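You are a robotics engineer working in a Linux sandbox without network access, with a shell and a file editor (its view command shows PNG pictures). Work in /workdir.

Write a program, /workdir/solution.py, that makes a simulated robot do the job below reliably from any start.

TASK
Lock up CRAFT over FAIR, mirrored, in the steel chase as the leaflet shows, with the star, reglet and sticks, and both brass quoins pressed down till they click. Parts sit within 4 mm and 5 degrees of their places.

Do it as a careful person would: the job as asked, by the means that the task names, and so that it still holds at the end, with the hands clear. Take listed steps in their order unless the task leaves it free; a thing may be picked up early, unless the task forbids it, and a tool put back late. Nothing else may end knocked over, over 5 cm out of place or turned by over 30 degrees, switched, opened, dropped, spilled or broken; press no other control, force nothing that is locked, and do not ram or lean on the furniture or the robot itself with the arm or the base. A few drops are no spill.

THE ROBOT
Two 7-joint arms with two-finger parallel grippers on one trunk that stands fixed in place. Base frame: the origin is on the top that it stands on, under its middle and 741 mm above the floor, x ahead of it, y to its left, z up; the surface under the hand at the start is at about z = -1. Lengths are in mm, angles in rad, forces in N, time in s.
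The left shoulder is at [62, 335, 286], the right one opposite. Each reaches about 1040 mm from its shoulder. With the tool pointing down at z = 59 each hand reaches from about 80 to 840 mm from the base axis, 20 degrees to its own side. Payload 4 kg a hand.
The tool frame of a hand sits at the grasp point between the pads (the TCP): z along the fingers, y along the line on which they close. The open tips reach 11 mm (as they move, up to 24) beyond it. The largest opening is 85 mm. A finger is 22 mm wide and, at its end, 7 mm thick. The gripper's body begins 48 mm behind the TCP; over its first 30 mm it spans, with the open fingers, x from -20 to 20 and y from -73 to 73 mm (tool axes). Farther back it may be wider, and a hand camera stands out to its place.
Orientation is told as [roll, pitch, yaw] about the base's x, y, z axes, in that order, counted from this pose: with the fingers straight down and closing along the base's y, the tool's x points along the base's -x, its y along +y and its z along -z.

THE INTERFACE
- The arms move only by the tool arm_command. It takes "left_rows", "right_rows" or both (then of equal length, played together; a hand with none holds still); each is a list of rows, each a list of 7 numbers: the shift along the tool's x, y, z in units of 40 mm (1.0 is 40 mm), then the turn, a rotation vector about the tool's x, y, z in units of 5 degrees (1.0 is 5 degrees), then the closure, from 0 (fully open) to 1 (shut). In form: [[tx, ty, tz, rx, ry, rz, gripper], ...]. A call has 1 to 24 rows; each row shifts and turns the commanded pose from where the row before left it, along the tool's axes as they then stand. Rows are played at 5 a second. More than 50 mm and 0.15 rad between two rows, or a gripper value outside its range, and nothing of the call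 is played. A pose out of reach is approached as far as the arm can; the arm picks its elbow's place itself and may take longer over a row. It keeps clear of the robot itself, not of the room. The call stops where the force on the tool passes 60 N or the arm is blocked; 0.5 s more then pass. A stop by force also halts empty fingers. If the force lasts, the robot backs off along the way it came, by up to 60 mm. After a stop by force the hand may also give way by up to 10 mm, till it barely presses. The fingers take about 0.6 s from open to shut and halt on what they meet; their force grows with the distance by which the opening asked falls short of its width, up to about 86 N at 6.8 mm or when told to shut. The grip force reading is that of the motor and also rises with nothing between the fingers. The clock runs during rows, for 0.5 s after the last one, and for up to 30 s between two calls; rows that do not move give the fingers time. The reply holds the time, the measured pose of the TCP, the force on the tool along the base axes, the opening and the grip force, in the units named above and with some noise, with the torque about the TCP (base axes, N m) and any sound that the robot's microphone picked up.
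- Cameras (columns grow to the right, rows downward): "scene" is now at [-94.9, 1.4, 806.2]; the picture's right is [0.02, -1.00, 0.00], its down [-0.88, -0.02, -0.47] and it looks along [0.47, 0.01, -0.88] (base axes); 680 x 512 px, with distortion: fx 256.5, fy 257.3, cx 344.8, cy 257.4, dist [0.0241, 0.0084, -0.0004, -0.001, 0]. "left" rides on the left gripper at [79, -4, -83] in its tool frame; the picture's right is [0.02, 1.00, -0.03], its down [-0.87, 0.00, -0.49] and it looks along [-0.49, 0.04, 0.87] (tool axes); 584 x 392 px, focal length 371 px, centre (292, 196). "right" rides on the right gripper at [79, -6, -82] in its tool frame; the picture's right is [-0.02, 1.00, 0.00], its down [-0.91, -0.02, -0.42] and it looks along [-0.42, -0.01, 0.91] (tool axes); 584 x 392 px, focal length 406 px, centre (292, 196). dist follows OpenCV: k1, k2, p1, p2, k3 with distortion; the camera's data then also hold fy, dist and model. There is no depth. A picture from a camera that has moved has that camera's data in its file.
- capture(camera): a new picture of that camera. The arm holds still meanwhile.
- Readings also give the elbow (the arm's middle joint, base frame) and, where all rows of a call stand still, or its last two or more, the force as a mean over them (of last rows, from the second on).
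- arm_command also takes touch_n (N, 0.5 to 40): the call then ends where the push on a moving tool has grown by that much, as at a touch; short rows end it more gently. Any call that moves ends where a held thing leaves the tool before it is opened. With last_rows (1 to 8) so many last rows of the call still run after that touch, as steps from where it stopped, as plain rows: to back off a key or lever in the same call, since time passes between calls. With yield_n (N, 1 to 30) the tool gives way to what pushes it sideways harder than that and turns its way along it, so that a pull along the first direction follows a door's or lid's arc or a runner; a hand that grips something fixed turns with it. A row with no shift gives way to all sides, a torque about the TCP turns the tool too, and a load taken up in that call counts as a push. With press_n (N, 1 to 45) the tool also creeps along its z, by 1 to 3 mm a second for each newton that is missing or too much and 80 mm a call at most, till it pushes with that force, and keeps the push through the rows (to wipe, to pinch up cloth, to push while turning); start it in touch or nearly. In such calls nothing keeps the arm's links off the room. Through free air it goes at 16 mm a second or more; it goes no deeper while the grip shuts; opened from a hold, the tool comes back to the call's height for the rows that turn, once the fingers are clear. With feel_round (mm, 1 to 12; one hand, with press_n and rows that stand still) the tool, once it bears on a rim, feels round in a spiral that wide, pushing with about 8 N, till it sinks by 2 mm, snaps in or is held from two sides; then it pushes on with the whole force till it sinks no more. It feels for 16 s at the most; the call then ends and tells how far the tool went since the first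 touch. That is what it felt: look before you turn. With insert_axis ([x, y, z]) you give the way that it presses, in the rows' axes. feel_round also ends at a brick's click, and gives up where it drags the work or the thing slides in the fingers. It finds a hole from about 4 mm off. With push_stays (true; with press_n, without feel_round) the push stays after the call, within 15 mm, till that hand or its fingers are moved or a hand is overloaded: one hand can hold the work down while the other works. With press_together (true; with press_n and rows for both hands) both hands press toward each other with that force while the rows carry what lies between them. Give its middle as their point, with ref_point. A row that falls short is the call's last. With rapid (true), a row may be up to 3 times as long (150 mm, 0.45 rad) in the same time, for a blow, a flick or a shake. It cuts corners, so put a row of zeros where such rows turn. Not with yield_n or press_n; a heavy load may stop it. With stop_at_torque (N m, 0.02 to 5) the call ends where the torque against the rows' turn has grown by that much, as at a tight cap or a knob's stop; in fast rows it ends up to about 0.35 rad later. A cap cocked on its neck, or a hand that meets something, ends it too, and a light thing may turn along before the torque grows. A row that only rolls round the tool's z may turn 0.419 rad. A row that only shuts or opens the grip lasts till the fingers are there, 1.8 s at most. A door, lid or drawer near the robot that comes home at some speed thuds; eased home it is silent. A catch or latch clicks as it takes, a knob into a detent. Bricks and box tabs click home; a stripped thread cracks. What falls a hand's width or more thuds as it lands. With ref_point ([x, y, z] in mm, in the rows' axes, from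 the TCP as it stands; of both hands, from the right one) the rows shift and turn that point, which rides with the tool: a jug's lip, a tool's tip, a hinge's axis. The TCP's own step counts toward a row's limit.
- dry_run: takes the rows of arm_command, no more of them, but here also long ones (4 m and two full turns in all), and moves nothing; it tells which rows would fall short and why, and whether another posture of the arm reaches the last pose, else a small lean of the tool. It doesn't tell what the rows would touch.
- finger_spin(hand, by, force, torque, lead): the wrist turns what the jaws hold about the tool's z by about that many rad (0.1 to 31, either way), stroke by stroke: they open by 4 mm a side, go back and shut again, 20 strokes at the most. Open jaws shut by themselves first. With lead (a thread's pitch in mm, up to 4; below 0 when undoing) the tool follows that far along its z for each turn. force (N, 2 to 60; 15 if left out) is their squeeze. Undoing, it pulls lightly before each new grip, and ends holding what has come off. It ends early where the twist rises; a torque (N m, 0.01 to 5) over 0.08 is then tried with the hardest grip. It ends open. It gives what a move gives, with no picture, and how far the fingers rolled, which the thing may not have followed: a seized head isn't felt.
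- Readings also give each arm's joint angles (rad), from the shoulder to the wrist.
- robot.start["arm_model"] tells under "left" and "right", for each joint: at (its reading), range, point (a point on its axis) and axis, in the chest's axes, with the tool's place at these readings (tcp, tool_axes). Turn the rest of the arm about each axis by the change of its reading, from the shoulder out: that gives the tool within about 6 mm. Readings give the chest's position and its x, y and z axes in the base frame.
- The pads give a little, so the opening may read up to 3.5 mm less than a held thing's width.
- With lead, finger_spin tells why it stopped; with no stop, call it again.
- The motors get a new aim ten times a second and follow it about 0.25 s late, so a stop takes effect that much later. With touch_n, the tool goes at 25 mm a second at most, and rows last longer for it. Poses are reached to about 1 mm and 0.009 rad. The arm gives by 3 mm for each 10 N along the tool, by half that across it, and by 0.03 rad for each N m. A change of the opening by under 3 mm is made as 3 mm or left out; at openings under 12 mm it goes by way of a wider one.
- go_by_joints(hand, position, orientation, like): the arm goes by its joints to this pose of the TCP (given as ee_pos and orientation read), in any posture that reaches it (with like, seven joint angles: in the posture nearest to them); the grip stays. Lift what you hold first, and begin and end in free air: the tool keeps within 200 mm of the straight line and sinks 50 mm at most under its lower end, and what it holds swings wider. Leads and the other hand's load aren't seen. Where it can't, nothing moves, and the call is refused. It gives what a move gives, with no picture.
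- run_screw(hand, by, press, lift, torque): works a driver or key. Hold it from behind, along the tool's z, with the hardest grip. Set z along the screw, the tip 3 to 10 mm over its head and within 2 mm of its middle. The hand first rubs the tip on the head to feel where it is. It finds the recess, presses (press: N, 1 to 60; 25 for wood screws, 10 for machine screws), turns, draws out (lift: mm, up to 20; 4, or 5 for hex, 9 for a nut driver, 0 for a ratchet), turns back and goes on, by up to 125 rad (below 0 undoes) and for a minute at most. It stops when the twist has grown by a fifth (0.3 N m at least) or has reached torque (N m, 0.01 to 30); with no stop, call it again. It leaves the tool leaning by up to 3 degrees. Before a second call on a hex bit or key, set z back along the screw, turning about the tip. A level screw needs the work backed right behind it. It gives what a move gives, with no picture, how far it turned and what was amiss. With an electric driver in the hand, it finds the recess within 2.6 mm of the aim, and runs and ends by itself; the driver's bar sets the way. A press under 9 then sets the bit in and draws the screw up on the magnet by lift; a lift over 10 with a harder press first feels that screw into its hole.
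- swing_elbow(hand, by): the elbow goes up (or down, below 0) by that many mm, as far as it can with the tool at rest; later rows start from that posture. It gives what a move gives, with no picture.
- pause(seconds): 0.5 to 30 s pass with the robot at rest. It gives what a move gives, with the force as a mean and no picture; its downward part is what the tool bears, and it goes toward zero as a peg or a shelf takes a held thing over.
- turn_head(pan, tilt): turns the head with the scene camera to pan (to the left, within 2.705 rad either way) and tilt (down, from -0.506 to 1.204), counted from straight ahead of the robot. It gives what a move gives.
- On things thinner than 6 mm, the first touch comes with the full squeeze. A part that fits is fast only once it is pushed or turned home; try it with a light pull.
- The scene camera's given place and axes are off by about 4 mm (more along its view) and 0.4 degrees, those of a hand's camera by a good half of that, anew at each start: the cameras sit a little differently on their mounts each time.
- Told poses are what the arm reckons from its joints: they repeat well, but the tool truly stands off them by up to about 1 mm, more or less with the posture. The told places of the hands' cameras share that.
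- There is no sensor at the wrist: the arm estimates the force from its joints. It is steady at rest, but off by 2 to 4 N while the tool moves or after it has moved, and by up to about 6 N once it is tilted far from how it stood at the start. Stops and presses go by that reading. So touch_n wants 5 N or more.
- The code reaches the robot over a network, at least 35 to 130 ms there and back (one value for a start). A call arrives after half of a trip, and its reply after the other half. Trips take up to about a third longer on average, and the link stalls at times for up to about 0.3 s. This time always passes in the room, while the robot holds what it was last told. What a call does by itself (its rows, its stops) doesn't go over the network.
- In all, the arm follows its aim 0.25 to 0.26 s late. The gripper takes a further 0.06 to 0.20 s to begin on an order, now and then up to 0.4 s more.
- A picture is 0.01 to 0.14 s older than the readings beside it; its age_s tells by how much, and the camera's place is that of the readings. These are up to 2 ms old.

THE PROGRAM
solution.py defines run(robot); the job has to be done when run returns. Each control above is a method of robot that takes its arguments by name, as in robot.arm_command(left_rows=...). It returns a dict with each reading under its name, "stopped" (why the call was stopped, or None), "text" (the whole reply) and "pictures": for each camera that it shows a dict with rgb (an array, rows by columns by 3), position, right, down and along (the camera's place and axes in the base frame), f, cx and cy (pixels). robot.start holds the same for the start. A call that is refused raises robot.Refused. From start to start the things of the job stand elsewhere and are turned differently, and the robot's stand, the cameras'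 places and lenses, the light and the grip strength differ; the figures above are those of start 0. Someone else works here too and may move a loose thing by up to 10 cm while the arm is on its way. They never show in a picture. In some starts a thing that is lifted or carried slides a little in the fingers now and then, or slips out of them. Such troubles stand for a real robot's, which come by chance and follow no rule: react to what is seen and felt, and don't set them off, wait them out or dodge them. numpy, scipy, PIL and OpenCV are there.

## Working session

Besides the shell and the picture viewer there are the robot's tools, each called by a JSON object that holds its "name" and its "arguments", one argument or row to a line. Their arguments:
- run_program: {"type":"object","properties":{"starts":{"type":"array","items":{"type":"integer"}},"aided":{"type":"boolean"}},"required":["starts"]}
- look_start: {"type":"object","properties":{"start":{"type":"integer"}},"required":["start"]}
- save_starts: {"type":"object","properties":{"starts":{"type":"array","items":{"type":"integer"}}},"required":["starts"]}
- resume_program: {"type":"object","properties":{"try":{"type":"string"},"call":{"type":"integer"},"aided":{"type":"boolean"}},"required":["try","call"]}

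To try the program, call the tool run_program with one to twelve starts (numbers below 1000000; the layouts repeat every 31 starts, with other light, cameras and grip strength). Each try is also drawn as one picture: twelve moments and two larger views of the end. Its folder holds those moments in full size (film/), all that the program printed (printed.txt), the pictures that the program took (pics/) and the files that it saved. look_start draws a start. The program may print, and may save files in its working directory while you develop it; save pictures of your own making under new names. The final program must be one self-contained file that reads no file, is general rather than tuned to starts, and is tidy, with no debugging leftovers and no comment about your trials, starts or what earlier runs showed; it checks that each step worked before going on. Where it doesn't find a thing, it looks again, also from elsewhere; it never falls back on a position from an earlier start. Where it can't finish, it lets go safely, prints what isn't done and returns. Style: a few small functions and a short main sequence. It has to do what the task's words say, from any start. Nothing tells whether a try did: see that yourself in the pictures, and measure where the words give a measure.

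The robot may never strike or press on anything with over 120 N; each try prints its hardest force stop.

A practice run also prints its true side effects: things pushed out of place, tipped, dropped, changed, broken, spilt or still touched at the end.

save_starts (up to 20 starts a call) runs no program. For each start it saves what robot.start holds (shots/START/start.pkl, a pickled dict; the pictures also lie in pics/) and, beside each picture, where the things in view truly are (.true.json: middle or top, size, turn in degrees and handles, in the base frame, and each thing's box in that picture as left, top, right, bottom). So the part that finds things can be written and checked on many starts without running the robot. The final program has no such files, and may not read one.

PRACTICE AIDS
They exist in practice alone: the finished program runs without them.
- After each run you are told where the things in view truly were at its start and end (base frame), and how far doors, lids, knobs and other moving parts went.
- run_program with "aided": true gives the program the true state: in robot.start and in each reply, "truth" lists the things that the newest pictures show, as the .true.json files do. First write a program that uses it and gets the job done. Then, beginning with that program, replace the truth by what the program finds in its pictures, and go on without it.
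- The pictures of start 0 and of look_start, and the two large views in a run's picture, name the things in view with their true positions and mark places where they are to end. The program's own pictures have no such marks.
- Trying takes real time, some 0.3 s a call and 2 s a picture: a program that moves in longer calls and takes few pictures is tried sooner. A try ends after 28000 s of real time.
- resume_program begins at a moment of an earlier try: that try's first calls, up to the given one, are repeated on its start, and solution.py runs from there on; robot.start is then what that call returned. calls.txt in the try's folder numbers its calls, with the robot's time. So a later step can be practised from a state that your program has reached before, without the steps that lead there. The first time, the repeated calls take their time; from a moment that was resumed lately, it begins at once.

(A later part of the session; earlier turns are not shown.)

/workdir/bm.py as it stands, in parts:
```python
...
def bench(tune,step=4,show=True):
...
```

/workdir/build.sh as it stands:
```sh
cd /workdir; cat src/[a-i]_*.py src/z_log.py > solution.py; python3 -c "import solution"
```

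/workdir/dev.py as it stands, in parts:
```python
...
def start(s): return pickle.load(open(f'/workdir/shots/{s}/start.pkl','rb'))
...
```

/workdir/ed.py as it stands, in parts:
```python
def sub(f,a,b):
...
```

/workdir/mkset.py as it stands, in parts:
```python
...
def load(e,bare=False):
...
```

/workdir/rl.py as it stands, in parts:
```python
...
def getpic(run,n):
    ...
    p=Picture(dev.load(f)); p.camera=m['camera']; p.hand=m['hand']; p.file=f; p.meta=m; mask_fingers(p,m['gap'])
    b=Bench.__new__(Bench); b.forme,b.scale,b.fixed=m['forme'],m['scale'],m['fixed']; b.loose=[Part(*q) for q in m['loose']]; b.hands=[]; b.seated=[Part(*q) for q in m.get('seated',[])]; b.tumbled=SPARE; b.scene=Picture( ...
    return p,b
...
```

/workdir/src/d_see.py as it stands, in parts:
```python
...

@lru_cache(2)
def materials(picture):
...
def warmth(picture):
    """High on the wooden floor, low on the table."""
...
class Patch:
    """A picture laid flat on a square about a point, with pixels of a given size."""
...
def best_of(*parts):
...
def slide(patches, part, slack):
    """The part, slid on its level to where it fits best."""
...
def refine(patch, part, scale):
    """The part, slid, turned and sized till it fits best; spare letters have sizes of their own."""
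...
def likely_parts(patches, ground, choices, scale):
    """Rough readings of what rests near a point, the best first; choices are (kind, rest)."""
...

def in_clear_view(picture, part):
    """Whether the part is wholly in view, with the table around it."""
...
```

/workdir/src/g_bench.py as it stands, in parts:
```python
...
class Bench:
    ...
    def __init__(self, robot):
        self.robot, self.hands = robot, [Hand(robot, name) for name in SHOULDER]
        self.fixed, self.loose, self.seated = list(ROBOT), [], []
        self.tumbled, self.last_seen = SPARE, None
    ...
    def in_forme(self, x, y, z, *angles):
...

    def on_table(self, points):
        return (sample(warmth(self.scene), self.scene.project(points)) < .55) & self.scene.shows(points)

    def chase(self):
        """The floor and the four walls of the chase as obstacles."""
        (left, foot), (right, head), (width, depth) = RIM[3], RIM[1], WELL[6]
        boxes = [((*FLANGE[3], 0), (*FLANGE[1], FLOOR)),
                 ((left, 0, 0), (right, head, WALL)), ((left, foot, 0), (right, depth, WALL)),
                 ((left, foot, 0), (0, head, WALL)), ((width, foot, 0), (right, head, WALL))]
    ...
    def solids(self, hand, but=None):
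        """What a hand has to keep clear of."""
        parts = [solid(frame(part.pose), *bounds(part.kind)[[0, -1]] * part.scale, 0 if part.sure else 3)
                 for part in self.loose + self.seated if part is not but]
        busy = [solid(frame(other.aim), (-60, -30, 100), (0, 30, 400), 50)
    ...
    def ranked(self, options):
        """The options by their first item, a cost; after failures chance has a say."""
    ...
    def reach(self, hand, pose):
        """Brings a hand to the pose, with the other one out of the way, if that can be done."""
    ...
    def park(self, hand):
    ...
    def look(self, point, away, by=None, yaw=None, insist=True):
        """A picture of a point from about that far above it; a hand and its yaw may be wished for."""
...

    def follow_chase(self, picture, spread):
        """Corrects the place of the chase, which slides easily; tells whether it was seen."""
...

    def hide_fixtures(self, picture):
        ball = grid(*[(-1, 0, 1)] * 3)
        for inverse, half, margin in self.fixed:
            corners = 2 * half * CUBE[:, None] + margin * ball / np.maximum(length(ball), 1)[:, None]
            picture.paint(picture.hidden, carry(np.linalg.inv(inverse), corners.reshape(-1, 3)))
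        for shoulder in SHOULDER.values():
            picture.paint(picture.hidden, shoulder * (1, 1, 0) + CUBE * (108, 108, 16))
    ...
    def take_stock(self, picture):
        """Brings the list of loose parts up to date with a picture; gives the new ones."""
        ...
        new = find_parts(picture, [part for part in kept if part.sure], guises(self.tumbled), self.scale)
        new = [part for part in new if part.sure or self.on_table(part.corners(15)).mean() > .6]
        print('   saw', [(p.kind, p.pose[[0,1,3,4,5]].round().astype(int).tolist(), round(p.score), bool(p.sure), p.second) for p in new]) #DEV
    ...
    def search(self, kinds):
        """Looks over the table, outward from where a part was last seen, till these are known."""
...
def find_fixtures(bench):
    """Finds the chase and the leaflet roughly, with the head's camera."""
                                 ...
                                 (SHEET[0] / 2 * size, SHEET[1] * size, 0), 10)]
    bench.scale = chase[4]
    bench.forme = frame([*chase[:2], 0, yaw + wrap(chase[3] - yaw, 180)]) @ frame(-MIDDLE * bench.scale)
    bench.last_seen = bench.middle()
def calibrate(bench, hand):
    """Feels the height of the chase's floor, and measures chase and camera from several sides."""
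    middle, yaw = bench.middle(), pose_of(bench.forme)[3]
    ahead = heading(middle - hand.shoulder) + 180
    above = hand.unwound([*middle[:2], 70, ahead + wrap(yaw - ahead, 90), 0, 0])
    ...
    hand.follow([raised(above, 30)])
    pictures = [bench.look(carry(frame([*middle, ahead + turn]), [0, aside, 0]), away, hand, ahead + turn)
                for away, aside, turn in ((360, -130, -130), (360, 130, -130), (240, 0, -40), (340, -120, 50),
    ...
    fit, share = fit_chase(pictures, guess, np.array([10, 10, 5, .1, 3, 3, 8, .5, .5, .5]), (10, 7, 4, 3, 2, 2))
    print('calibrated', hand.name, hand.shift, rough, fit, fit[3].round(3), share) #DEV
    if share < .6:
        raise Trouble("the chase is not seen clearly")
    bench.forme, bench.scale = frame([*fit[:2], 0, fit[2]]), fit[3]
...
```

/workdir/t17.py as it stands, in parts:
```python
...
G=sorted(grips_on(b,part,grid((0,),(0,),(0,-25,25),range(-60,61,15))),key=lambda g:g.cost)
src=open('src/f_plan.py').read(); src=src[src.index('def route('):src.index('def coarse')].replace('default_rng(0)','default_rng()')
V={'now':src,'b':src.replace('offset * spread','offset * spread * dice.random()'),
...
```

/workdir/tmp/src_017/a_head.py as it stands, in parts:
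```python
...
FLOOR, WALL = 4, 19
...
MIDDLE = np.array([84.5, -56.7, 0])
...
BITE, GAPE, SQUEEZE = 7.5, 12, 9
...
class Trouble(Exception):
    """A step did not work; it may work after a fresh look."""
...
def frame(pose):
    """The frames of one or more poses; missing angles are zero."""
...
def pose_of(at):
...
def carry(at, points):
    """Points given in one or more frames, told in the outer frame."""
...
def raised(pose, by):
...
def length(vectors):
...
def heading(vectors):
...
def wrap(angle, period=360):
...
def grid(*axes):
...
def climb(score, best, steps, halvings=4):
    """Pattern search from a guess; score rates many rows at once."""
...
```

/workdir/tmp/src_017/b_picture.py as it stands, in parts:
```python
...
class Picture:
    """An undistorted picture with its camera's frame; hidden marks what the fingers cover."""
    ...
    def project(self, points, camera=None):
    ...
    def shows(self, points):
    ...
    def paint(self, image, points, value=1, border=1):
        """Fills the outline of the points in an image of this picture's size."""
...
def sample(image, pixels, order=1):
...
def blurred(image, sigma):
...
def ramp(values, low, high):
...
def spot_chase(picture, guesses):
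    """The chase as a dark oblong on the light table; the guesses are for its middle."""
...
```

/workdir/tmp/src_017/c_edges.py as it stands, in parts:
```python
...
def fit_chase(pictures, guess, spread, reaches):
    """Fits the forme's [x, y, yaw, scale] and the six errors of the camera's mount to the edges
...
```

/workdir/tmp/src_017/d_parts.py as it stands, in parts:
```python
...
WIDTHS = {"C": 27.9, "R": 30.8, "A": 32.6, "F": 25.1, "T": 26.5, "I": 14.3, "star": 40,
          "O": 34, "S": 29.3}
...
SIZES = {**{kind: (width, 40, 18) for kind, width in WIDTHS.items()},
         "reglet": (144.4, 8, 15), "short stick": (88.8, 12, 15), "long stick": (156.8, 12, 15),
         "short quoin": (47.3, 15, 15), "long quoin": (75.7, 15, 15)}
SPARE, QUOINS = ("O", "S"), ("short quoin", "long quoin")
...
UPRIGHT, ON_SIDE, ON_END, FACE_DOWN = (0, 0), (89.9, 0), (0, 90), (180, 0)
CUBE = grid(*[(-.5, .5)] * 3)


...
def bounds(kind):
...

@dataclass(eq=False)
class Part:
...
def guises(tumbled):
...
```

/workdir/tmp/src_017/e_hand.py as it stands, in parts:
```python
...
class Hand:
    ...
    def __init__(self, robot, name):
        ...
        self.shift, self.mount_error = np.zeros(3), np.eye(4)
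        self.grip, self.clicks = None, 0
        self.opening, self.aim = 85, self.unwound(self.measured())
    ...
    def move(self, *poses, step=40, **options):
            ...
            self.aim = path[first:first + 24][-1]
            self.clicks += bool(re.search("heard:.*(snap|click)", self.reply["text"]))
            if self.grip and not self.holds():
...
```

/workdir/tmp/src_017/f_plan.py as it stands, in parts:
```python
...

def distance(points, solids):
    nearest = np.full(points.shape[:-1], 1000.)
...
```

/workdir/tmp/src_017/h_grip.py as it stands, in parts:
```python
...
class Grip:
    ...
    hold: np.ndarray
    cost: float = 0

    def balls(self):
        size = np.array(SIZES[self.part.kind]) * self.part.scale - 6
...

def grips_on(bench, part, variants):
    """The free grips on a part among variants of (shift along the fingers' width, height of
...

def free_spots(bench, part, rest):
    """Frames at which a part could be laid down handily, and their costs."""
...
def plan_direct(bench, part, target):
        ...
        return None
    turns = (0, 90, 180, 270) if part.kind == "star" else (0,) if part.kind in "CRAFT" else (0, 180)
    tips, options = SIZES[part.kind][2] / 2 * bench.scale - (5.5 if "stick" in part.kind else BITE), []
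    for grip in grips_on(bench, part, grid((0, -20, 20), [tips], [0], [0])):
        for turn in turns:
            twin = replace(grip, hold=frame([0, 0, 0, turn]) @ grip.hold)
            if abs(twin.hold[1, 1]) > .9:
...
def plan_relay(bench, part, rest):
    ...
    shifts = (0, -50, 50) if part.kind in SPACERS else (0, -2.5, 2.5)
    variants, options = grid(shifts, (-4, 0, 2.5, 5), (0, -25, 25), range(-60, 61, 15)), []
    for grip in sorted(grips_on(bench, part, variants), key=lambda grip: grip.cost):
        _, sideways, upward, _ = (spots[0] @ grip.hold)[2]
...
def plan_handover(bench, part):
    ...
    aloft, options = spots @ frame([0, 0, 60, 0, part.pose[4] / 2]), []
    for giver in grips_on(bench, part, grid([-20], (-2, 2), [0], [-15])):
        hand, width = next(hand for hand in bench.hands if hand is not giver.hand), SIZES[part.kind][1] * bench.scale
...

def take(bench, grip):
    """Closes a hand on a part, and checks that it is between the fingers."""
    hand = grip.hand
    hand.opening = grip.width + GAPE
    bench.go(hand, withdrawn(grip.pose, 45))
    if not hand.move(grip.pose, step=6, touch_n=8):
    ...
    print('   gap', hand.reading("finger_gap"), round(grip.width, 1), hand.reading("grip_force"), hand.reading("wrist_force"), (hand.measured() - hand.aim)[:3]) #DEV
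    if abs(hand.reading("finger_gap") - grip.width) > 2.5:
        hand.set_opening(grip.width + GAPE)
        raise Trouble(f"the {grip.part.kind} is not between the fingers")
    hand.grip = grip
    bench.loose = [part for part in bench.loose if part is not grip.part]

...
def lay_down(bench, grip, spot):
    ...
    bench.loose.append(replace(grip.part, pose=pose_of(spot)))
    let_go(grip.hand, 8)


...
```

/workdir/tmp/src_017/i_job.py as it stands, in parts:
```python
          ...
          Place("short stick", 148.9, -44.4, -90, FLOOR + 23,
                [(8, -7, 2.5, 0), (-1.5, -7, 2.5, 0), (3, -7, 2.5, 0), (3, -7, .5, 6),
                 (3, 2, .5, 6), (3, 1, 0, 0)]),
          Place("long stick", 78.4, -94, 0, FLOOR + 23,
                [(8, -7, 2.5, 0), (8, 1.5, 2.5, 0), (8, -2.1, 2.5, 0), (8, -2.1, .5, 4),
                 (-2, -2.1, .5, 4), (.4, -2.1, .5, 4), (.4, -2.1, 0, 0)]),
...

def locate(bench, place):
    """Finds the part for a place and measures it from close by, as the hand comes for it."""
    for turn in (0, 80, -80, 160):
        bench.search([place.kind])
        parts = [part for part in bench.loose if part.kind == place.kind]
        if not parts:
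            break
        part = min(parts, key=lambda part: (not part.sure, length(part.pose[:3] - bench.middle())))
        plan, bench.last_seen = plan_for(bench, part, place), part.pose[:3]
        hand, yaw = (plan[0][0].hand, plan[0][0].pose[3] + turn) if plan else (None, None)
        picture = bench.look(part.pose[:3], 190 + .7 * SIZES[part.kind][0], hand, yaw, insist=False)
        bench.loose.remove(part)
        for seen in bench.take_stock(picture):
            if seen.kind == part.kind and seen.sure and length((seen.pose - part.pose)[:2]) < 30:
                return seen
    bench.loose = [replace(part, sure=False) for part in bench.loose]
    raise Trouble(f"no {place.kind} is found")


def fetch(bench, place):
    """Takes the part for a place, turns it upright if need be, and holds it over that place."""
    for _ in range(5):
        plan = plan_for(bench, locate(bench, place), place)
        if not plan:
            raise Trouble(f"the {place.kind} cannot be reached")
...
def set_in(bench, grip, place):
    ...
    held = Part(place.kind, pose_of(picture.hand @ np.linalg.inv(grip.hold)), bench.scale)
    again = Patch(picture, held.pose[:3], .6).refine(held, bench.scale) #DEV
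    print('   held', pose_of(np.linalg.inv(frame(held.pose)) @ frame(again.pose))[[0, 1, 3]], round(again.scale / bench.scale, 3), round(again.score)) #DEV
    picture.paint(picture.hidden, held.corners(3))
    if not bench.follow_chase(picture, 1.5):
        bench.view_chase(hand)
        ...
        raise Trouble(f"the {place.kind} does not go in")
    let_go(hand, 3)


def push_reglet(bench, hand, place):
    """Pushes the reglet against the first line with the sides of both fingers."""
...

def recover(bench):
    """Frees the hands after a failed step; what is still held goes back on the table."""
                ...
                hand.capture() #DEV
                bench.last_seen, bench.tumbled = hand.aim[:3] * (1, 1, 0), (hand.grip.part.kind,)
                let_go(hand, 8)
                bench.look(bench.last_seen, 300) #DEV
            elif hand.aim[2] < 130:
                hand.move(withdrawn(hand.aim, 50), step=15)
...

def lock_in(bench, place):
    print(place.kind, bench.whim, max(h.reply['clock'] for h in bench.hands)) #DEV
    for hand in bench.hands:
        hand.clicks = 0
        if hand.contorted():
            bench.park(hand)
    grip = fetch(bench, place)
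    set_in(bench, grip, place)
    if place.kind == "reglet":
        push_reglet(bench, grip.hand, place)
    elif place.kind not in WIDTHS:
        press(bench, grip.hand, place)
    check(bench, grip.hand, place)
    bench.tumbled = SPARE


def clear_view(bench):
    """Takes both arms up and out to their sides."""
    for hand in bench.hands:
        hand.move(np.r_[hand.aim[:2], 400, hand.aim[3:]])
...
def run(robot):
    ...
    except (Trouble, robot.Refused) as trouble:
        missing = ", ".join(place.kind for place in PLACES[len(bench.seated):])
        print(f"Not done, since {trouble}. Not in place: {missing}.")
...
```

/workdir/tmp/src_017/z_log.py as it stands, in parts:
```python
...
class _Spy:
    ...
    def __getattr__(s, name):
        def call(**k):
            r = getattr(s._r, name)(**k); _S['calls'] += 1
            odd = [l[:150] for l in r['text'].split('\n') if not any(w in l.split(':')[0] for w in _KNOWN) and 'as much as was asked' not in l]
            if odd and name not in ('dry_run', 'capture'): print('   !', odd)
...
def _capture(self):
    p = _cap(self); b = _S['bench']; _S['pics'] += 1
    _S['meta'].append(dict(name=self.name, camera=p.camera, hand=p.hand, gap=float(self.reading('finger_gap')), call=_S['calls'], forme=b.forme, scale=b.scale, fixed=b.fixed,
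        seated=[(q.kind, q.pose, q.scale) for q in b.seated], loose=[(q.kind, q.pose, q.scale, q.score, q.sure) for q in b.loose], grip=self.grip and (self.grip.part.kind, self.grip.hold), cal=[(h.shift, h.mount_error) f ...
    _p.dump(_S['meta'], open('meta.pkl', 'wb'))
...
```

View /tmp/m.png

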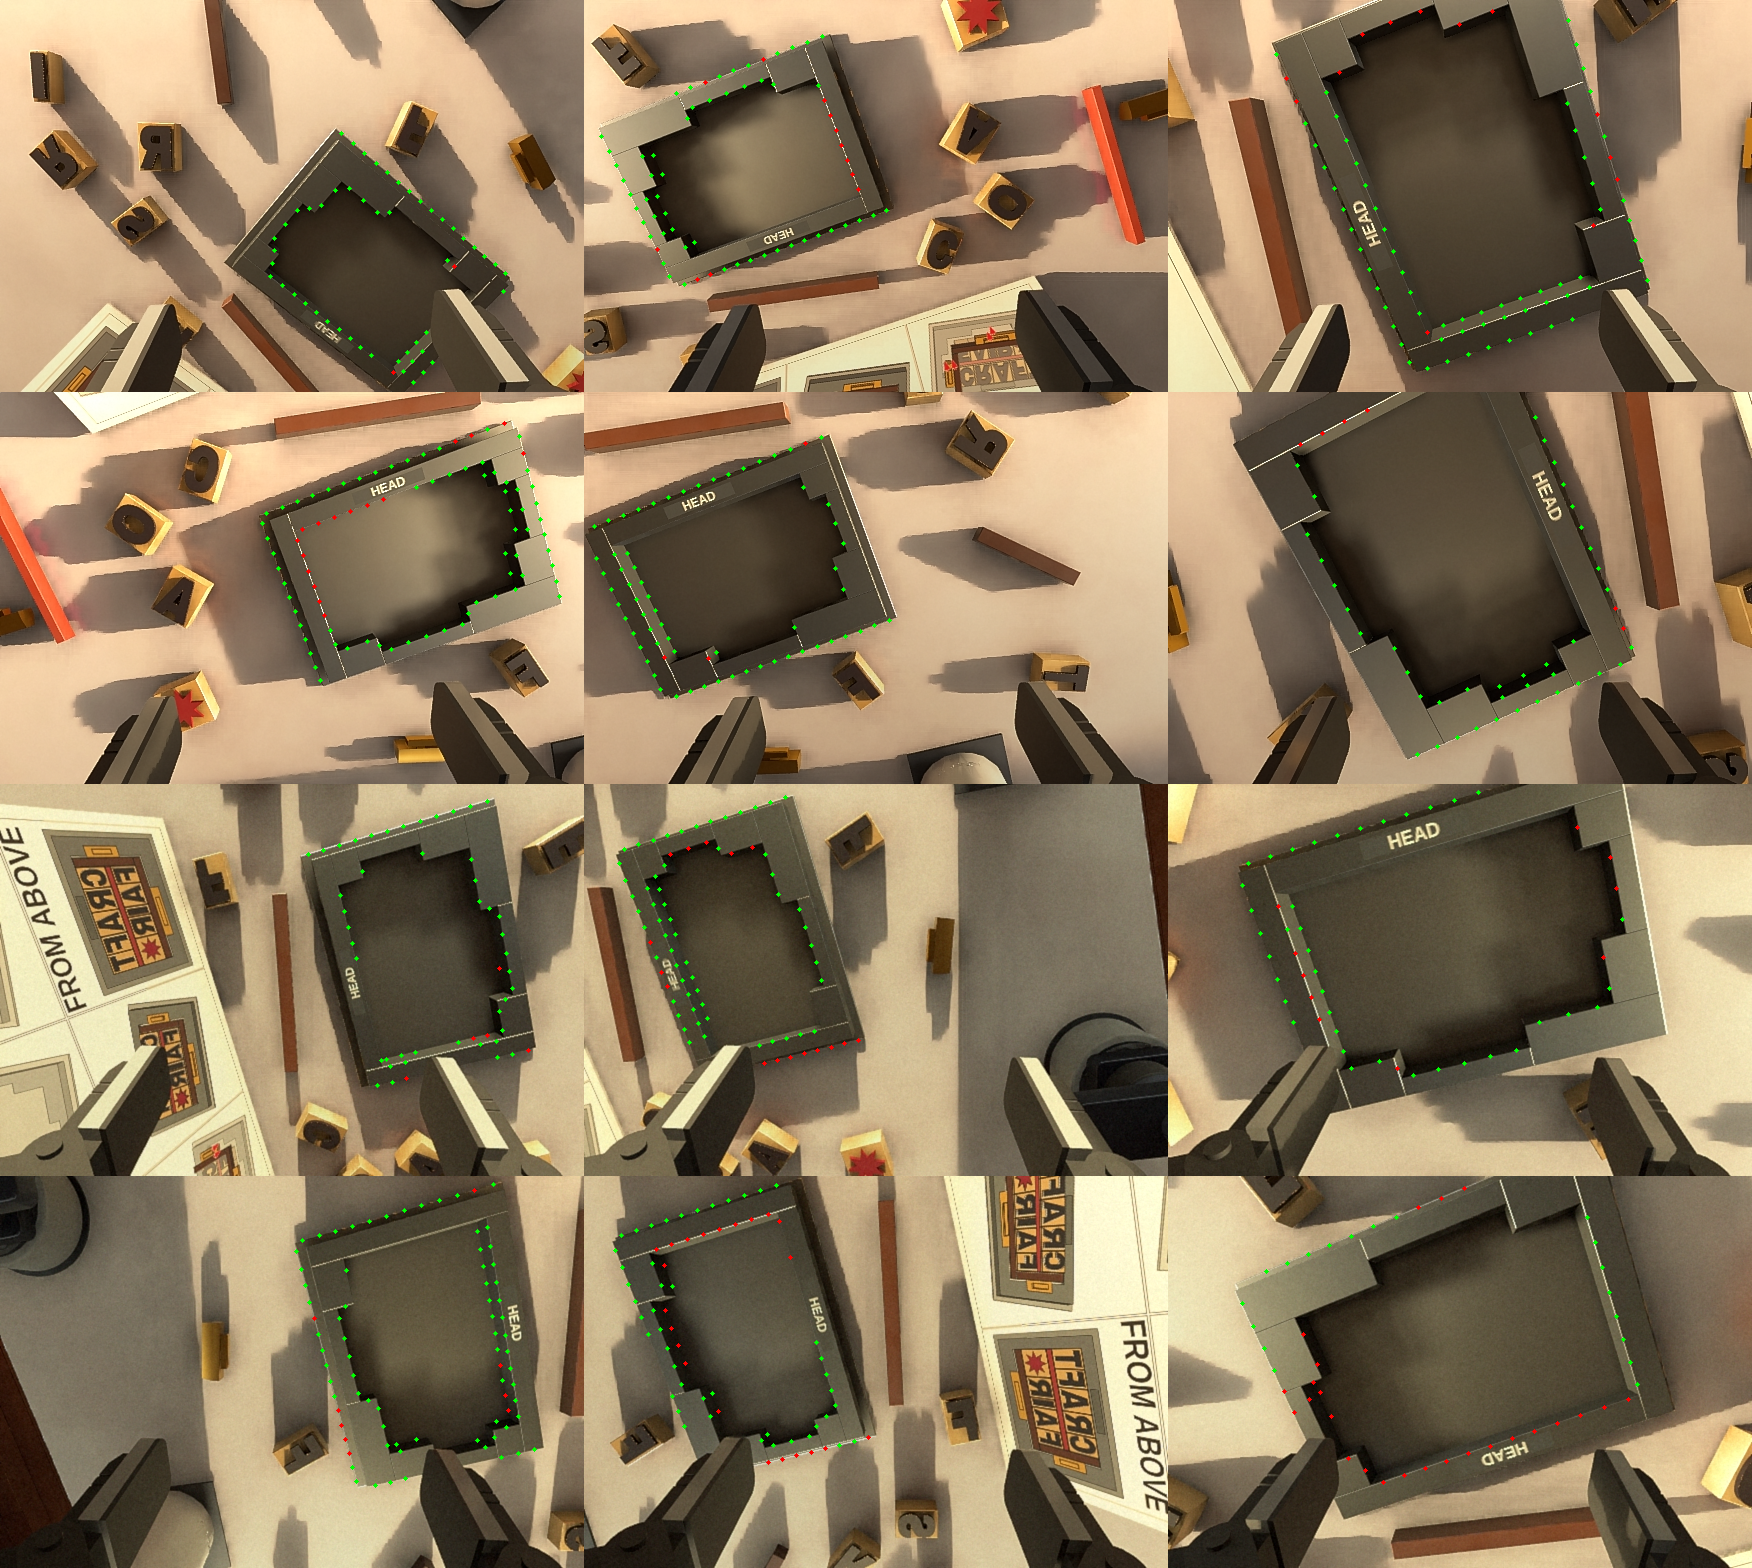

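```bash
cd /workdir && python3 - <<'E'
from ed import sub
s=open('src/c_edges.py').read()
s=s.rstrip('\n')+'''


def measure_chase(pictures, rough, spread):
    """The best fit from guesses around a rough [x, y, z, yaw, scale] of the chase's middle."""
    corner = carry(frame(rough[:4]), -MIDDLE * rough[4])[:2]
    return max((fit_chase(pictures, np.r_[corner + offset, rough[3:], np.zeros(6)], spread, (10, 7, 4, 3, 2, 2))
                for offset in grid((-9, 0, 9), (-9, 0, 9))), key=lambda found: found[1])


'''
open('src/c_edges.py','w').write(s)
sub('d_see.py','@lru_cache(2)','@lru_cache(6)')
sub('d_see.py','''def in_clear_view(''','''def settle(patches, part, tilt):
    """The part, raised, turned and tilted by steps of that size till it fits several views best."""
    def moved(change):
        at = frame(part.pose[:4]) @ frame([0, 0, *change]) @ frame([0, 0, 0, 0, *part.pose[4:]])
        return slide(patches, replace(part, pose=pose_of(at)), 12)

    stubby = 40 / max(SIZES[part.kind])
    change, _ = climb(lambda changes: np.array([moved(change).score for change in changes]),
                      np.zeros(4), (5, 6 * stubby, tilt, tilt * stubby), 2)
    return moved(change)


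def find_fallen(pictures, kind, scale, grounds, beside, beneath):
    """The part of that kind which best explains several pictures, lying anyhow near one of the
    grounds; a level pose is preferred."""
    def patches(point, pixel):
        return [Patch(picture, point, pixel, beside, beneath) for picture in pictures]

    choices = [choice for choice in guises((kind,)) if choice[0] == kind]
    rough = [part for ground in grounds
             for part in likely_parts(patches(ground, 1.8), ground, choices, scale)[:3]]
    level, tilted = [], []
    for part in sorted(rough, key=lambda part: -part.score)[:6]:
        near = patches(part.pose[:3], .9)
        level.append(settle(near, part, 0))
        tilted.append(settle(near, part, 12))
    print('    fallen', [(p.pose.round().astype(int).tolist(), round(p.score), round(q.score)) for p, q in zip(tilted, level)]) #DEV
    level, tilted = best_of(*level), best_of(*tilted)
    return level if level.score > .96 * tilted.score else tilted


def in_clear_view(''')
sub('d_parts.py','''@dataclass(eq=False)''','''def turns(kind):
    """The turns about its upright axis that leave a part looking the same."""
    return (0, 90, 180, 270) if kind == "star" else (0,) if kind in "CRAFT" else (0, 180)


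@dataclass(eq=False)''')

# bench
sub('g_bench.py','''        return (sample(warmth(self.scene), self.scene.project(points)) < .55) & self.scene.shows(points)
''','''        """Tells the pale table from the brown floor and the green top next to it."""
        pixels = self.scene.project(points)
        green = sample(np.log(blurred(self.scene.rgb, 1) + 12) @ (-.5, 1, -.5), pixels)
        return (sample(warmth(self.scene), pixels) < .55) & (green < .14) & self.scene.shows(points)
''')
s=open('src/g_bench.py').read()
a=s.index('    def follow_chase('); b=s.index('    def hide_fixtures')
s=s[:a]+'''    def survey(self, hand):
        """Pictures of the chase from six sides."""
        middle, pictures = self.middle(), []
        for away, aside, turn in ((360, -130, -130), (360, 130, -130), (240, 0, -40),
                                  (340, -120, 50), (340, 120, 50), (240, 0, 135)):
            yaw = heading(middle - hand.shoulder) + 180 + turn
            pictures.append(self.look(carry(frame([*middle, yaw]), [0, aside, 0]), away, hand, yaw))
        return pictures

    def follow_chase(self, pictures, spread):
        """Corrects the place of the chase, which slides easily; tells whether it was seen."""
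        x, y, _, yaw = pose_of(self.forme)[:4]
        fit, share = fit_chase(pictures, np.r_[x, y, yaw, self.scale, np.zeros(6)],
                               np.r_[spread, spread, spread / 2, np.zeros(7)], (8, 5, 3, 2))
        print('   chase', (fit[:3] - (x, y, yaw)).round(2), round(share, 2)) #DEV
        if share > .45:
            self.forme = frame([*fit[:2], 0, fit[2]])
        return share > .3

    def view_chase(self, hand):
        """A picture of the whole chase, which is sought farther off if it has been moved."""
        for away in (280, 480, 280, 480, 280):
            picture = self.look(self.middle(), away, hand)
            if self.follow_chase([picture], 3) and away < 400:
                return picture
            rough, fit = spot_chase(picture, self.guesses(120))
            if fit > .4:
                fit, _ = measure_chase([picture], np.r_[rough[:4], self.scale], np.r_[10, 10, 5, np.zeros(7)])
                self.forme = frame([*fit[:2], 0, fit[2]])
        raise Trouble("the chase is not seen")

'''+s[b:]
a=s.index('    pictures = [bench.look(carry('); b=s.index("    print('calibrated'")
s=s[:a]+'''    pictures = bench.survey(hand)
    rough = np.median([spot_chase(picture, bench.guesses(0))[0] for picture in pictures], 0)
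    fit, share = measure_chase(pictures, (rough + bench.guesses(0)[0]) / 2,
                               np.array([10, 10, 5, .1, 3, 3, 8, .5, .5, .5]))
'''+s[b:]
open('src/g_bench.py','w').write(s)
sub('g_bench.py','''    def on_table(''','''    def guesses(self, reach):
        """Rows of [x, y, z, yaw, scale] for the chase's middle, if it has moved that far."""
        steps = np.arange(-reach, reach + 1, 20)
        return (np.r_[self.middle(), pose_of(self.forme)[3], self.scale]
                + grid(steps, steps, [0], steps / 3, [0]))

    def on_table(''')
sub('g_bench.py','''    if share < .6:
''','''    if share < .66 or length(rough[:2] - middle[:2]) > 35:
''')
sub('g_bench.py','''    middle, yaw = bench.middle(), pose_of(bench.forme)[3]
    ahead''','''    if bench.whim:
        find_fixtures(bench)
    middle, yaw = bench.middle(), pose_of(bench.forme)[3]
    ahead''')
sub('g_bench.py','''    bench.scale = chase[4]
''','''    bench.scene.paint(bench.scene.hidden, hull(bench.fixed[-1]))
    bench.scale = chase[4]
''')
sub('g_bench.py','''        ball = grid(*[(-1, 0, 1)] * 3)
        for inverse, half, margin in self.fixed:
            corners = 2 * half * CUBE[:, None] + margin * ball / np.maximum(length(ball), 1)[:, None]
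            picture.paint(picture.hidden, carry(np.linalg.inv(inverse), corners.reshape(-1, 3)))
''','''        for fixture in self.fixed:
            picture.paint(picture.hidden, hull(fixture))
''')
sub('f_plan.py','''def distance(points''','''def hull(obstacle):
    """Points that enclose an obstacle."""
    (inverse, half, margin), ball = obstacle, grid(*[(-1, 0, 1)] * 3)
    corners = 2 * half * CUBE[:, None] + margin * ball / np.maximum(length(ball), 1)[:, None]
    return carry(np.linalg.inv(inverse), corners.reshape(-1, 3))


def distance(points''')
sub('g_bench.py','''if part.sure or self.on_table(part.corners(15)).mean() > .6]''','''if self.on_table(part.corners(15)).mean() > (.2 if part.sure else .6)]''')
E
cat > t20.py <<'E'
from rl import *
LAY=pickle.load(open('tmp/layouts.pkl','rb')); imgs=[]; out=[]
for d in sorted(glob.glob('shots/*'),key=lambda d:int(d[6:])):
    s=int(d[6:]); L=LAY[s%31]; p=Picture(dev.start(s)['pictures']['scene'])
    pts=np.vstack([np.r_[q['xy'],0]+CUBE*(70,70,0) for q in L['parts']]); G=np.log(blurred(p.rgb, 1) + 12) @ (-.5, 1, -.5)
    g=sample(G,p.project(pts)); w=sample(warmth(p),p.project(pts)); out.append((s,np.median(g),np.percentile(g,90),np.percentile(G,99.5),np.median(w),np.percentile(w,80)))
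out=np.array(out); print(np.percentile(out,[0,5,50,95,100],axis=0)); print(out[np.argsort(-out[:,4])[:5]]); print(out[np.argsort(-out[:,1])[:5]])
E
python3 t20.py
```

```text
[[  0.    -0.1   -0.08   0.14  -0.02   0.01]
 [  6.95  -0.05  -0.05   0.24   0.09   0.11]
 [129.5    0.01   0.02   0.59   0.22   0.24]
 [192.05   0.09   0.09   0.91   0.33   0.37]
 [199.     0.14   0.14   1.01   0.37   0.4 ]]
[[136.     0.12   0.12   0.79   0.37   0.4 ]
 [151.     0.09   0.09   0.48   0.36   0.39]
 [132.     0.04   0.05   0.7    0.35   0.38]
 [148.     0.03   0.04   0.51   0.34   0.35]
 [124.     0.04   0.04   0.66   0.34   0.37]]
[[126.     0.14   0.14   0.79   0.15   0.18]
 [136.     0.12   0.12   0.79   0.37   0.4 ]
 [134.     0.1    0.1    1.01   0.17   0.17]
 [  4.     0.1    0.11   0.48   0.24   0.26]
 [ 15.     0.09   0.1    0.62   0.29   0.32]]
```

```bash
cd /workdir && python3 - <<'E'
from ed import sub
s=open('src/g_bench.py').read()
a=s.index('    def on_table('); b=s.index('    def chase(')
s=s[:a]+'''    def on_table(self, points):
        """Tells the pale table around the chase from the brown floor and the green top next to it."""
        green = np.log(blurred(self.scene.rgb, 1) + 12) @ (-.5, 1, -.5)
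        pixels, around = self.scene.project(points), carry(self.forme, MIDDLE + 160 * RING)
        return ((sample(green, pixels) < np.median(sample(green, self.scene.project(around))) + .12)
                & (sample(warmth(self.scene), pixels) < .55) & self.scene.shows(points))

'''+s[b:]
open('src/g_bench.py','w').write(s)
sub('d_parts.py','''CUBE = grid(*[(-.5, .5)] * 3)
''','''CUBE, RING = grid(*[(-.5, .5)] * 3), grid((-1, 0, 1), (-1, 0, 1), [0])
''')
sub('c_edges.py','grid((-9, 0, 9), (-9, 0, 9))','9 * RING[:, :2]')

s=open('src/h_grip.py').read()
a=s.index('def grips_on('); b=s.index('def free_spots(')
s=s[:a]+'''def grips_on(bench, part, variants, gape=GAPE):
    """The free grips on a part among variants of (shift along the fingers' width, depth of
    the tips under the top of its body, skew, pitch)."""
    at, size, found = frame(part.pose), np.array(SIZES[part.kind]) * bench.scale, []
    up = np.abs(at[2, :3]).argmax()
    for hand, axis, sign in itertools.product(bench.hands, range(3), (-1, 1)):
        low, high = bounds(part.kind)[[0, -1], axis] * bench.scale
        if axis == up or high - low > 70:
            continue
        y, z, top = at[:3, axis] * sign, at[:3, up] * np.sign(at[2, up]), np.eye(4)
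        top[:3] = np.c_[np.cross(y, z), y, z, at[:3, 3] + y * sign * (low + high) / 2 + z * size[up] / 2]
        usable = variants[np.abs(variants[:, 0]) <= max(7, size[3 - axis - up] / 2 - 12)]
        poses = frame(np.insert(usable * (1, -1, 1, 1), (1, 3), 0, 1)) @ frame([0, 0, tip(high - low)])
        poses = hand.unwound(pose_of(top @ poses))
        free = np.minimum(*(has_room(hand, poses, high - low + more, bench.solids(hand, part))
                            for more in (0, gape)))
        costs = effort(hand, poses) + np.abs(usable) @ (.03, -.25, .15, 0) + 2 + ramp(free, 4, 0)
        found += [Grip(hand, part, pose, high - low, np.linalg.inv(at) @ frame(pose), cost, gape)
                  for pose, cost, clear in zip(poses, costs, free) if clear > gape / GAPE]
    return found


'''+s[b:]
open('src/h_grip.py','w').write(s)
sub('h_grip.py','''    cost: float = 0
''','''    cost: float = 0
    gape: float = GAPE
''')
sub('h_grip.py','''    turns = (0, 90, 180, 270) if part.kind == "star" else (0,) if part.kind in "CRAFT" else (0, 180)
    tips, options = SIZES[part.kind][2] / 2 * bench.scale - (5.5 if "stick" in part.kind else BITE), []
    for grip in grips_on(bench, part, grid((0, -20, 20), [tips], [0], [0])):
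        for turn in turns:
''','''    bite, options = 5.5 if "stick" in part.kind else BITE, []
    for grip in grips_on(bench, part, grid((0, -20, 20), [bite], [0], [0])):
        for turn in turns(part.kind):
''')
sub('h_grip.py','''    variants, options = grid(shifts, (-4, 0, 2.5, 5), (0, -25, 25), range(-60, 61, 15)), []
''','''    bites = part.pose[2] + np.array([4, 0, -2.5, -5])
    variants, options = grid(shifts, bites[bites > 2], (0, -25, 25), range(-60, 61, 15)), []
''')
sub('h_grip.py','grid([-20], (-2, 2), [0], [-15])','grid([-20], (10, 6), [0], [-15])')
sub('h_grip.py','''def take(bench, grip):''','''def take(bench, grip, leeway=2.5):''')
sub('h_grip.py','''    hand.opening = grip.width + GAPE
    bench.go''','''    hand.opening = grip.width + grip.gape
    bench.go''')
sub('h_grip.py','''- grip.width) > 2.5:
        hand.set_opening(grip.width + GAPE)''','''- grip.width) > leeway:
        hand.set_opening(grip.width + grip.gape)''')
sub('h_grip.py','''    hand.grip = grip
    bench.loose''','''    hand.grip, grip.width = grip, min(grip.width, hand.reading("finger_gap") + 1)
    bench.loose''')
sub('h_grip.py','''    let_go(grip.hand, 8)
''','''    bench.last_seen = spot[:3, 3]
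    let_go(grip.hand, 8)
''')
s=open('src/h_grip.py').read().rstrip('\n')+'''


def pick_out(bench, part):
    """Takes a part off the chase, by a shallow grip if there is no room for more."""
    variants = grid((0, -7, 7, -20, 20, -45, 45), (1.5, 2, 2.5, 4, 6, 8), [0], (0, -15, 15, -30, 30))
    grips = [grip for gape in (5, 8, 12) for grip in grips_on(bench, part, variants, gape)]
    print('   pick out', len(grips)) #DEV
    for _, grip in bench.ranked([(grip.cost - grip.gape / 6, grip) for grip in grips])[:12]:
        if bench.reach(grip.hand, withdrawn(grip.pose, 45)):
            print('   by', grip.hand.name, grip.pose.round(), grip.gape, carry(grip.hold, [0, 0, -tip(grip.width)])) #DEV
            take(bench, grip, 6.5)
            grip.hand.capture() #DEV
            return put_aside(bench, grip)
    raise Trouble(f"the {part.kind} cannot be taken out of the chase")


'''
open('src/h_grip.py','w').write(s)

s=open('src/i_job.py').read()
s=s.replace('[(8, -7, 2.5, 0), (-1.5, -7, 2.5, 0)','[(20, -7, 2.5, 0), (-1.5, -7, 2.5, 0)').replace('[(8, -7, 2.5, 0), (8, 1.5, 2.5, 0)','[(8, -20, 2.5, 0), (8, 1.5, 2.5, 0)')
a=s.index('def locate('); b=s.index('def fetch(')
s=s[:a]+'''def locate(bench, place):
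    """Finds the part for a place and measures it from close by, as the hand comes for it."""
    bench.search([other.kind for other in PLACES[len(bench.seated):] if other.kind == place.kind])
    for turn in (0, 80, -80, 160):
        if place.kind not in [part.kind for part in bench.loose]:
            bench.search([place.kind])
        parts = [part for part in bench.loose if part.kind == place.kind]
        if not parts:
            break
        part = min(parts, key=lambda part: (not part.sure, length(part.pose[:3] - bench.last_seen)))
        plan, bench.last_seen = plan_for(bench, part, place), part.pose[:3]
        hand, yaw = (plan[0][0].hand, plan[0][0].pose[3] + turn) if plan else (None, None)
        picture = bench.look(part.pose[:3], 190 + .7 * SIZES[part.kind][0], hand, yaw, insist=False)
        bench.loose.remove(part)
        for seen in bench.take_stock(picture):
            agreed = turn == 160 and seen.is_like(part) and in_clear_view(picture, seen)
            if seen.kind == part.kind and (seen.sure or agreed) and length((seen.pose - part.pose)[:2]) < 30:
                return seen
    for part in bench.loose:
        part.sure &= part.kind in SPARE and bench.tumbled != SPARE
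    raise Trouble(f"no {place.kind} is found")


'''+s[b:]
a=s.index('def push_reglet('); b=s.index('def recover(')
s=s[:a]+'''def approach(bench, tips, opening):
    """Brings the handiest hand over the first of some frames for its fingertips; gives that
    hand and its poses for them."""
    ways = [(hand, hand.unwound(pose_of(tips @ frame([0, 0, tip(opening), turn]))))
            for hand in bench.hands for turn in (0, 180)]
    for _, hand, poses in bench.ranked([(effort(hand, poses)[0] + length(poses[0] - hand.aim) / 100, hand, poses)
                                        for hand, poses in ways]):
        hand.opening = opening
        if bench.reach(hand, raised(poses[0], 35)):
            return hand, poses
    raise Trouble("no hand gets over the chase")


def push_reglet(bench, place):
    """Pushes the reglet against the first line with the sides of both fingers."""
    tips = [bench.in_forme(place.x, y, FLOOR) @ frame([0, -11, 2.5, 90]) for y in (-76, -47, -52)]
    hand, (start, end, back) = approach(bench, tips, 70)
    if not hand.move(start, step=5, touch_n=7):
        raise Trouble("the fingers do not get behind the reglet")
    hand.move(end, step=3, touch_n=9)
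    hand.follow([back, raised(back, 45)])


def press(bench, place):
    """Feels with the shut fingers that a stick is down, or presses a quoin till it clicks."""
    def is_down():
        return hand.measured()[2] < home[2] + 2.5 and (any(hand.clicked for hand in bench.hands) or not quoin)

    quoin = place.kind in QUOINS
    top = over(bench, place, *place.way[-1][:2], (WALL + 6 * quoin) * bench.scale)
    outward = 0 if quoin else -5.5 * np.sign(place.yaw + 1)
    hand, (home,) = approach(bench, [top @ frame([0, outward, 0])], 0)
    hand.move(raised(home, 24), raised(home, -4), step=2.5, touch_n=6)
    print('   touch', (hand.measured()[2] - home[2]).round(1), hand.reading("wrist_force"), hand.clicked) #DEV
    for force in (20, 32, 45):
        if quoin and not is_down() and hand.measured()[2] < home[2] + 10:
            hand.move(*[hand.aim] * 6, press_n=force)
            hand.trust_reading(1)
            print('   press', (hand.measured()[2] - home[2]).round(1), hand.reading("wrist_force"), hand.clicked) #DEV
    down = is_down()
    hand.follow([raised(home, 45)])
    if not down:
        raise Trouble(f"the {place.kind} is not home")


def seated(bench, place):
    """The part as it should sit in its place."""
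    due = bench.in_forme(place.x, place.y, FLOOR + SIZES[place.kind][2] / 2, place.yaw)
    return Part(place.kind, pose_of(due), bench.scale, sure=True)


def is_in_place(bench, part, place):
    """Whether a part is seen so near its place that packing and locking do the rest."""
    off = np.linalg.inv(frame(seated(bench, place).pose)) @ frame(part.pose)
    print('   CHECK', place.kind, pose_of(off), round(part.score)) #DEV
    askew = np.abs(wrap(heading(off[:3, 0]) - np.array(turns(part.kind)))).min()
    limits = (5.5, 5.5, 9 if part.kind in QUOINS else 5)
    return part.score > 50 and (np.abs(off[:3, 3]) < limits).all() and askew < 8 and off[2, 2] > .97


def check(bench, place):
    """Looks whether a part sits in its place."""
    picture = bench.view_chase(bench.nearest_hand())
    due = seated(bench, place)
    if not is_in_place(bench, refine(Patch(picture, due.pose[:3], .6), due, bench.scale), place):
        raise Trouble(f"the {place.kind} is not seen in its place")


def retrieve(bench, place):
    """Seeks a part in and around the chase, and takes it out unless it is in its place; tells
    whether it is."""
    hand = bench.nearest_hand()
    bench.view_chase(hand)
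    pictures = bench.survey(hand)
    bench.follow_chase(pictures, 3)
    grounds = carry(bench.forme, grid(range(-20, 200, 42), range(-140, 40, 42), (FLOOR, WALL + 2)) * bench.scale)
    part = find_fallen(pictures, place.kind, bench.scale, grounds, bench.loose, bench.seated)
    if is_in_place(bench, part, place):
        return True
    if part.score > 40 and distance(np.vstack([part.corners(), part.pose[:3]]), bench.chase()).min() < 15:
        pick_out(bench, part)
    return False


'''+s[b:]
a=s.index('def lock_in('); b=s.index('def clear_view(')
s=s[:a]+'''def lock_in(bench, place):
    """Brings a part to its place, from the table or from where a failed attempt has left it."""
    print(place.kind, bench.whim, max(h.reply['clock'] for h in bench.hands)) #DEV
    for hand in filter(Hand.contorted, bench.hands):
        bench.park(hand)
    astray = place.kind in bench.tumbled and length(bench.last_seen - bench.middle()) < 260
    there = astray and retrieve(bench, place)
    if not there:
        set_in(bench, fetch(bench, place), place)
    if place.kind == "reglet":
        push_reglet(bench, place)
    elif place.kind not in WIDTHS:
        press(bench, place)
    if not there:
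        check(bench, place)
    bench.tick_off(place)


'''+s[b:]
s=s.replace('''    again = Patch(picture, held.pose[:3], .6).refine(held, bench.scale) #DEV''','''    again = refine(Patch(picture, held.pose[:3], .6), held, bench.scale) #DEV''')
s=s.replace('follow_chase(picture, 1.5)','follow_chase([picture], 1.5)')
s=s.replace('''    let_go(hand, 3)
''','''    bench.lose_track(hand)
    let_go(hand, 3)
''')
s=s.replace('''                bench.last_seen, bench.tumbled = hand.aim[:3] * (1, 1, 0), (hand.grip.part.kind,)
                let_go(hand, 8)
                bench.look(bench.last_seen, 300) #DEV
''','''                bench.lose_track(hand)
                let_go(hand, 8)
''')
a=s.index('def seated('); b=s.index('def is_in_place')
s=s[:a]+s[b:]
s=s.replace('seated(bench, place)','bench.seat(place)').replace('bench.loose, bench.seated)','bench.loose, bench.seated())').replace('len(bench.seated)','len(bench.done)')
open('src/i_job.py','w').write(s)
sub('g_bench.py','self.fixed, self.loose, self.seated =','self.fixed, self.loose, self.done =')
sub('g_bench.py','self.loose + self.seated if','self.loose + self.seated() if')
sub('g_bench.py','''    def guesses(''','''    def seat(self, place):
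        """The part as it should sit in its place."""
        due = self.in_forme(place.x, place.y, FLOOR + SIZES[place.kind][2] / 2, place.yaw)
        return Part(place.kind, pose_of(due), self.scale, sure=True)

    def seated(self):
        return [self.seat(place) for place in self.done]

    def nearest_hand(self):
        return min(self.hands, key=lambda hand: length(hand.aim[:3] - self.middle()))

    def lose_track(self, hand):
        """Notes that what a hand has held may now lie anyhow below it."""
        self.last_seen, self.tumbled = hand.aim[:3] * (1, 1, 0), (hand.grip.part.kind,)

    def tick_off(self, place):
        self.done, self.tumbled = [*self.done, place], SPARE
        for hand in self.hands:
            hand.clicked = False

    def guesses(''')
sub('e_hand.py','self.grip, self.clicks = None, 0','self.grip, self.clicked = None, False')
sub('e_hand.py','self.clicks += bool(','self.clicked |= bool(')
E
cat off.py; sed -n '/^def recover/,$p' src/i_job.py | head -40
```

```text
"""offline planner test over the layouts"""
import os; os.environ['OPENBLAS_NUM_THREADS']='1'
import rl
from mkset import *
class FH(Hand):
    def move(s,*poses,step=40,**k): s.aim=np.array(poses[-1],float); return True
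    def trust_reading(s,x): pass
    def can_follow(s,p): return True
    def contorted(s): return False
    def capture(s): return s
    def holds(s): return s.grip is not None
    def reading(s,w): return s.opening+SQUEEZE if w=='finger_gap' else Hand.reading(s,w)
def mk(s):
    L=LAY[s]; r=type('R',(),dict(start=dev.start(s),Refused=KeyError))(); b=Bench(r); b.hands=[FH(r,n) for n in SHOULDER]
    for h in b.hands: h.aim=h.home.copy()
    b.forme,b.scale,b.fixed=L['forme'],L['k'],L['fixed']; b.on_table=lambda p:(abs(p[:,1])<600)&(p[:,0]<900)
    for t in L['parts']:
        rest=ON_SIDE if t['tilt'] else UPRIGHT; yaw=t['yaw']
        for e in SET:
            if e['start']%31==s and e['truth']:
                for q in e['parts']:
                    if q['kind']==t['kind'] and length(q['pose'][:2]-t['xy'])<12: yaw,rest=q['pose'][3],tuple(q['pose'][4:])
        b.loose.append(Part(t['kind'],np.array([*t['xy'],resting_height(t['kind'],rest)*L['k'],yaw+SPIN*b.dice.random(),*rest]),L['k'],100,True))
    return b
SET=pickle.load(open('tmp/set.pkl','rb')); SPIN=float(os.environ.get('SPIN',0))
rl.print=lambda *a:None
def sim(s):
    b=mk(s); out=[]; t0=time.time()
    for pl in PLACES:
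        o=''
        try:
            for _ in range(4):
                ps=[p for p in b.loose if p.kind==pl.kind]
                if not ps: o='?'; break
                part=min(ps,key=lambda p:length(p.pose[:3]-b.middle())); plan=plan_for(b,part,pl)
                if not plan: raise Trouble(f'unreach {part.pose.round()}')
                h=b.look(part.pose[:3],190+.7*SIZES[part.kind][0],plan[0][0].hand,plan[0][0].pose[3],False)
                v=carry(frame(h.aim),h.mount[:3,3])-part.pose[:3]; a=np.degrees(np.arccos(v[2]/length(v))); o+=('x' if h is not plan[0][0].hand else '')+(f'({a:.0f})' if a>22 else '')
                plan=plan_for(b,part,pl)
                if not plan: raise Trouble(f'unreach2 {part.pose.round()}')
                g,t=plan[0]; g.width=max(g.width,9); take(b,g)
                for g2,t2 in plan[1:]: carry_to(b,g,t); take(b,g2); let_go(g.hand,10); b.park(g.hand); g,t=g2,t2; o+='H'
                if t[2,3]>HOVER-1: carry_to(b,g,t); let_go(g.hand,3); b.look(b.middle(),280,g.hand); break
                lay_down(b,g,t); o+='r'
        except Trouble as e:
            o+=' FAIL '+str(e)
            for h in b.hands: h.aim=h.home.copy(); h.grip=None
            b.loose=[p for p in b.loose if p is not part]
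        if o: out.append(f'{pl.kind}:{o}')
    return f"{s} {time.time()-t0:.0f}s "+', '.join(out)
if __name__=='__main__':
    with Pool(2) as pool:
        for x in pool.imap(sim,[int(a) for a in sys.argv[1:]] or range(31)): print(x,flush=True)
def recover(bench):
    """Frees the hands after a failed step; what is still held goes back on the table."""
    for hand in sorted(bench.hands, key=Hand.holds):
        with suppress(Trouble):
            if hand.holds():
                put_aside(bench, hand.grip)
        with suppress(Trouble):
            if hand.grip:
                hand.capture() #DEV
                bench.lose_track(hand)
                let_go(hand, 8)
            elif hand.aim[2] < 130:
                hand.move(withdrawn(hand.aim, 50), step=15)
            bench.park(hand)


def persist(bench, step, *arguments):
    """Does a step; after a failure it frees the hands and tries in another way."""
    for bench.whim in range(6):
        try:
            return step(bench, *arguments)
        except (Trouble, bench.robot.Refused) as trouble:
            print('TROUBLE', trouble) #DEV
            recover(bench)
            reason = str(trouble)
    raise Trouble(reason)


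def lock_in(bench, place):
    """Brings a part to its place, from the table or from where a failed attempt has left it."""
    print(place.kind, bench.whim, max(h.reply['clock'] for h in bench.hands)) #DEV
    for hand in filter(Hand.contorted, bench.hands):
        bench.park(hand)
    astray = place.kind in bench.tumbled and length(bench.last_seen - bench.middle()) < 260
    there = astray and retrieve(bench, place)
    if not there:
        set_in(bench, fetch(bench, place), place)
    if place.kind == "reglet":
        push_reglet(bench, place)
    elif place.kind not in WIDTHS:
```

```bash
cd /workdir && python3 - <<'E'
from ed import sub
sub('i_job.py','''    astray = place.kind in bench.tumbled and length(bench.last_seen - bench.middle()) < 260
    there = astray and retrieve(bench, place)
''','''    near = length(bench.last_seen - bench.middle()) < 260 or bench.whim > 2
    there = place.kind in bench.tumbled and near and retrieve(bench, place)
''')
sub('z_log.py','for q in b.seated]','for q in b.seated()]')
sub('z_log.py',"dict(name=self.name,","dict(name=self.name, truth=_S.get('truth'),")
sub('z_log.py',"_S['calls'] += 1\n","_S['calls'] += 1; _S['truth'] = r.get('truth')\n")
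sub('./rl.py',"b.seated=[Part(*q) for q in m.get('seated',[])]","b.done=PLACES[:len(m.get('seated',[]))]")
open('src/z_drop.py','w').write('''
_set_in, _rng = set_in, np.random.default_rng(int(_t.time()))
def set_in(bench, grip, place):
    if bench.whim == 0:
        h = grip.hand; far = _rng.random() < .6
        d = np.r_[_rng.uniform(-45, 45, 2), 0, _rng.uniform(-25, 25), 0, 0] * far
        print('DROP', d)
        if bench.reach(h, h.aim + d):
            h.set_opening(grip.width + 4); h.set_opening(grip.width - 9)
    return _set_in(bench, grip, place)
''')
open('build.sh','w').write('cd /workdir; cat src/[a-i]_*.py src/z_log.py $* > solution.py; python3 -c "import solution"\n')
E
sh build.sh src/z_drop.py && time python3 off.py 0 4 6 7 12 16 25 28
```

```text
0 7s F:(25), A:(25), short quoin:r, long quoin:Hr
4 17s reglet:r, R:(26)r, short quoin:rr, long quoin:(40)Hr
6 11s R:r, long stick:r, short quoin:r, long quoin:(42)Hr
7 11s T:(25), A:(25), R:(45)r, A:(25), short stick:(37), short quoin:(25)r, long quoin:Hr
12 30s star:(36)r, I:(36)r, short quoin:rrrr, long quoin:(36)Hr
16 17s F:r, C:x(43)r, F:?, short quoin:(43)r(23), long quoin:Hr
25 14s R:(39)r, F:(37), short quoin:rr, long quoin:Hr
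28 11s R:(40)r, short quoin:r, long quoin:Hr
real	0m59.663s
user	1m56.870s
sys	0m0.307s
```

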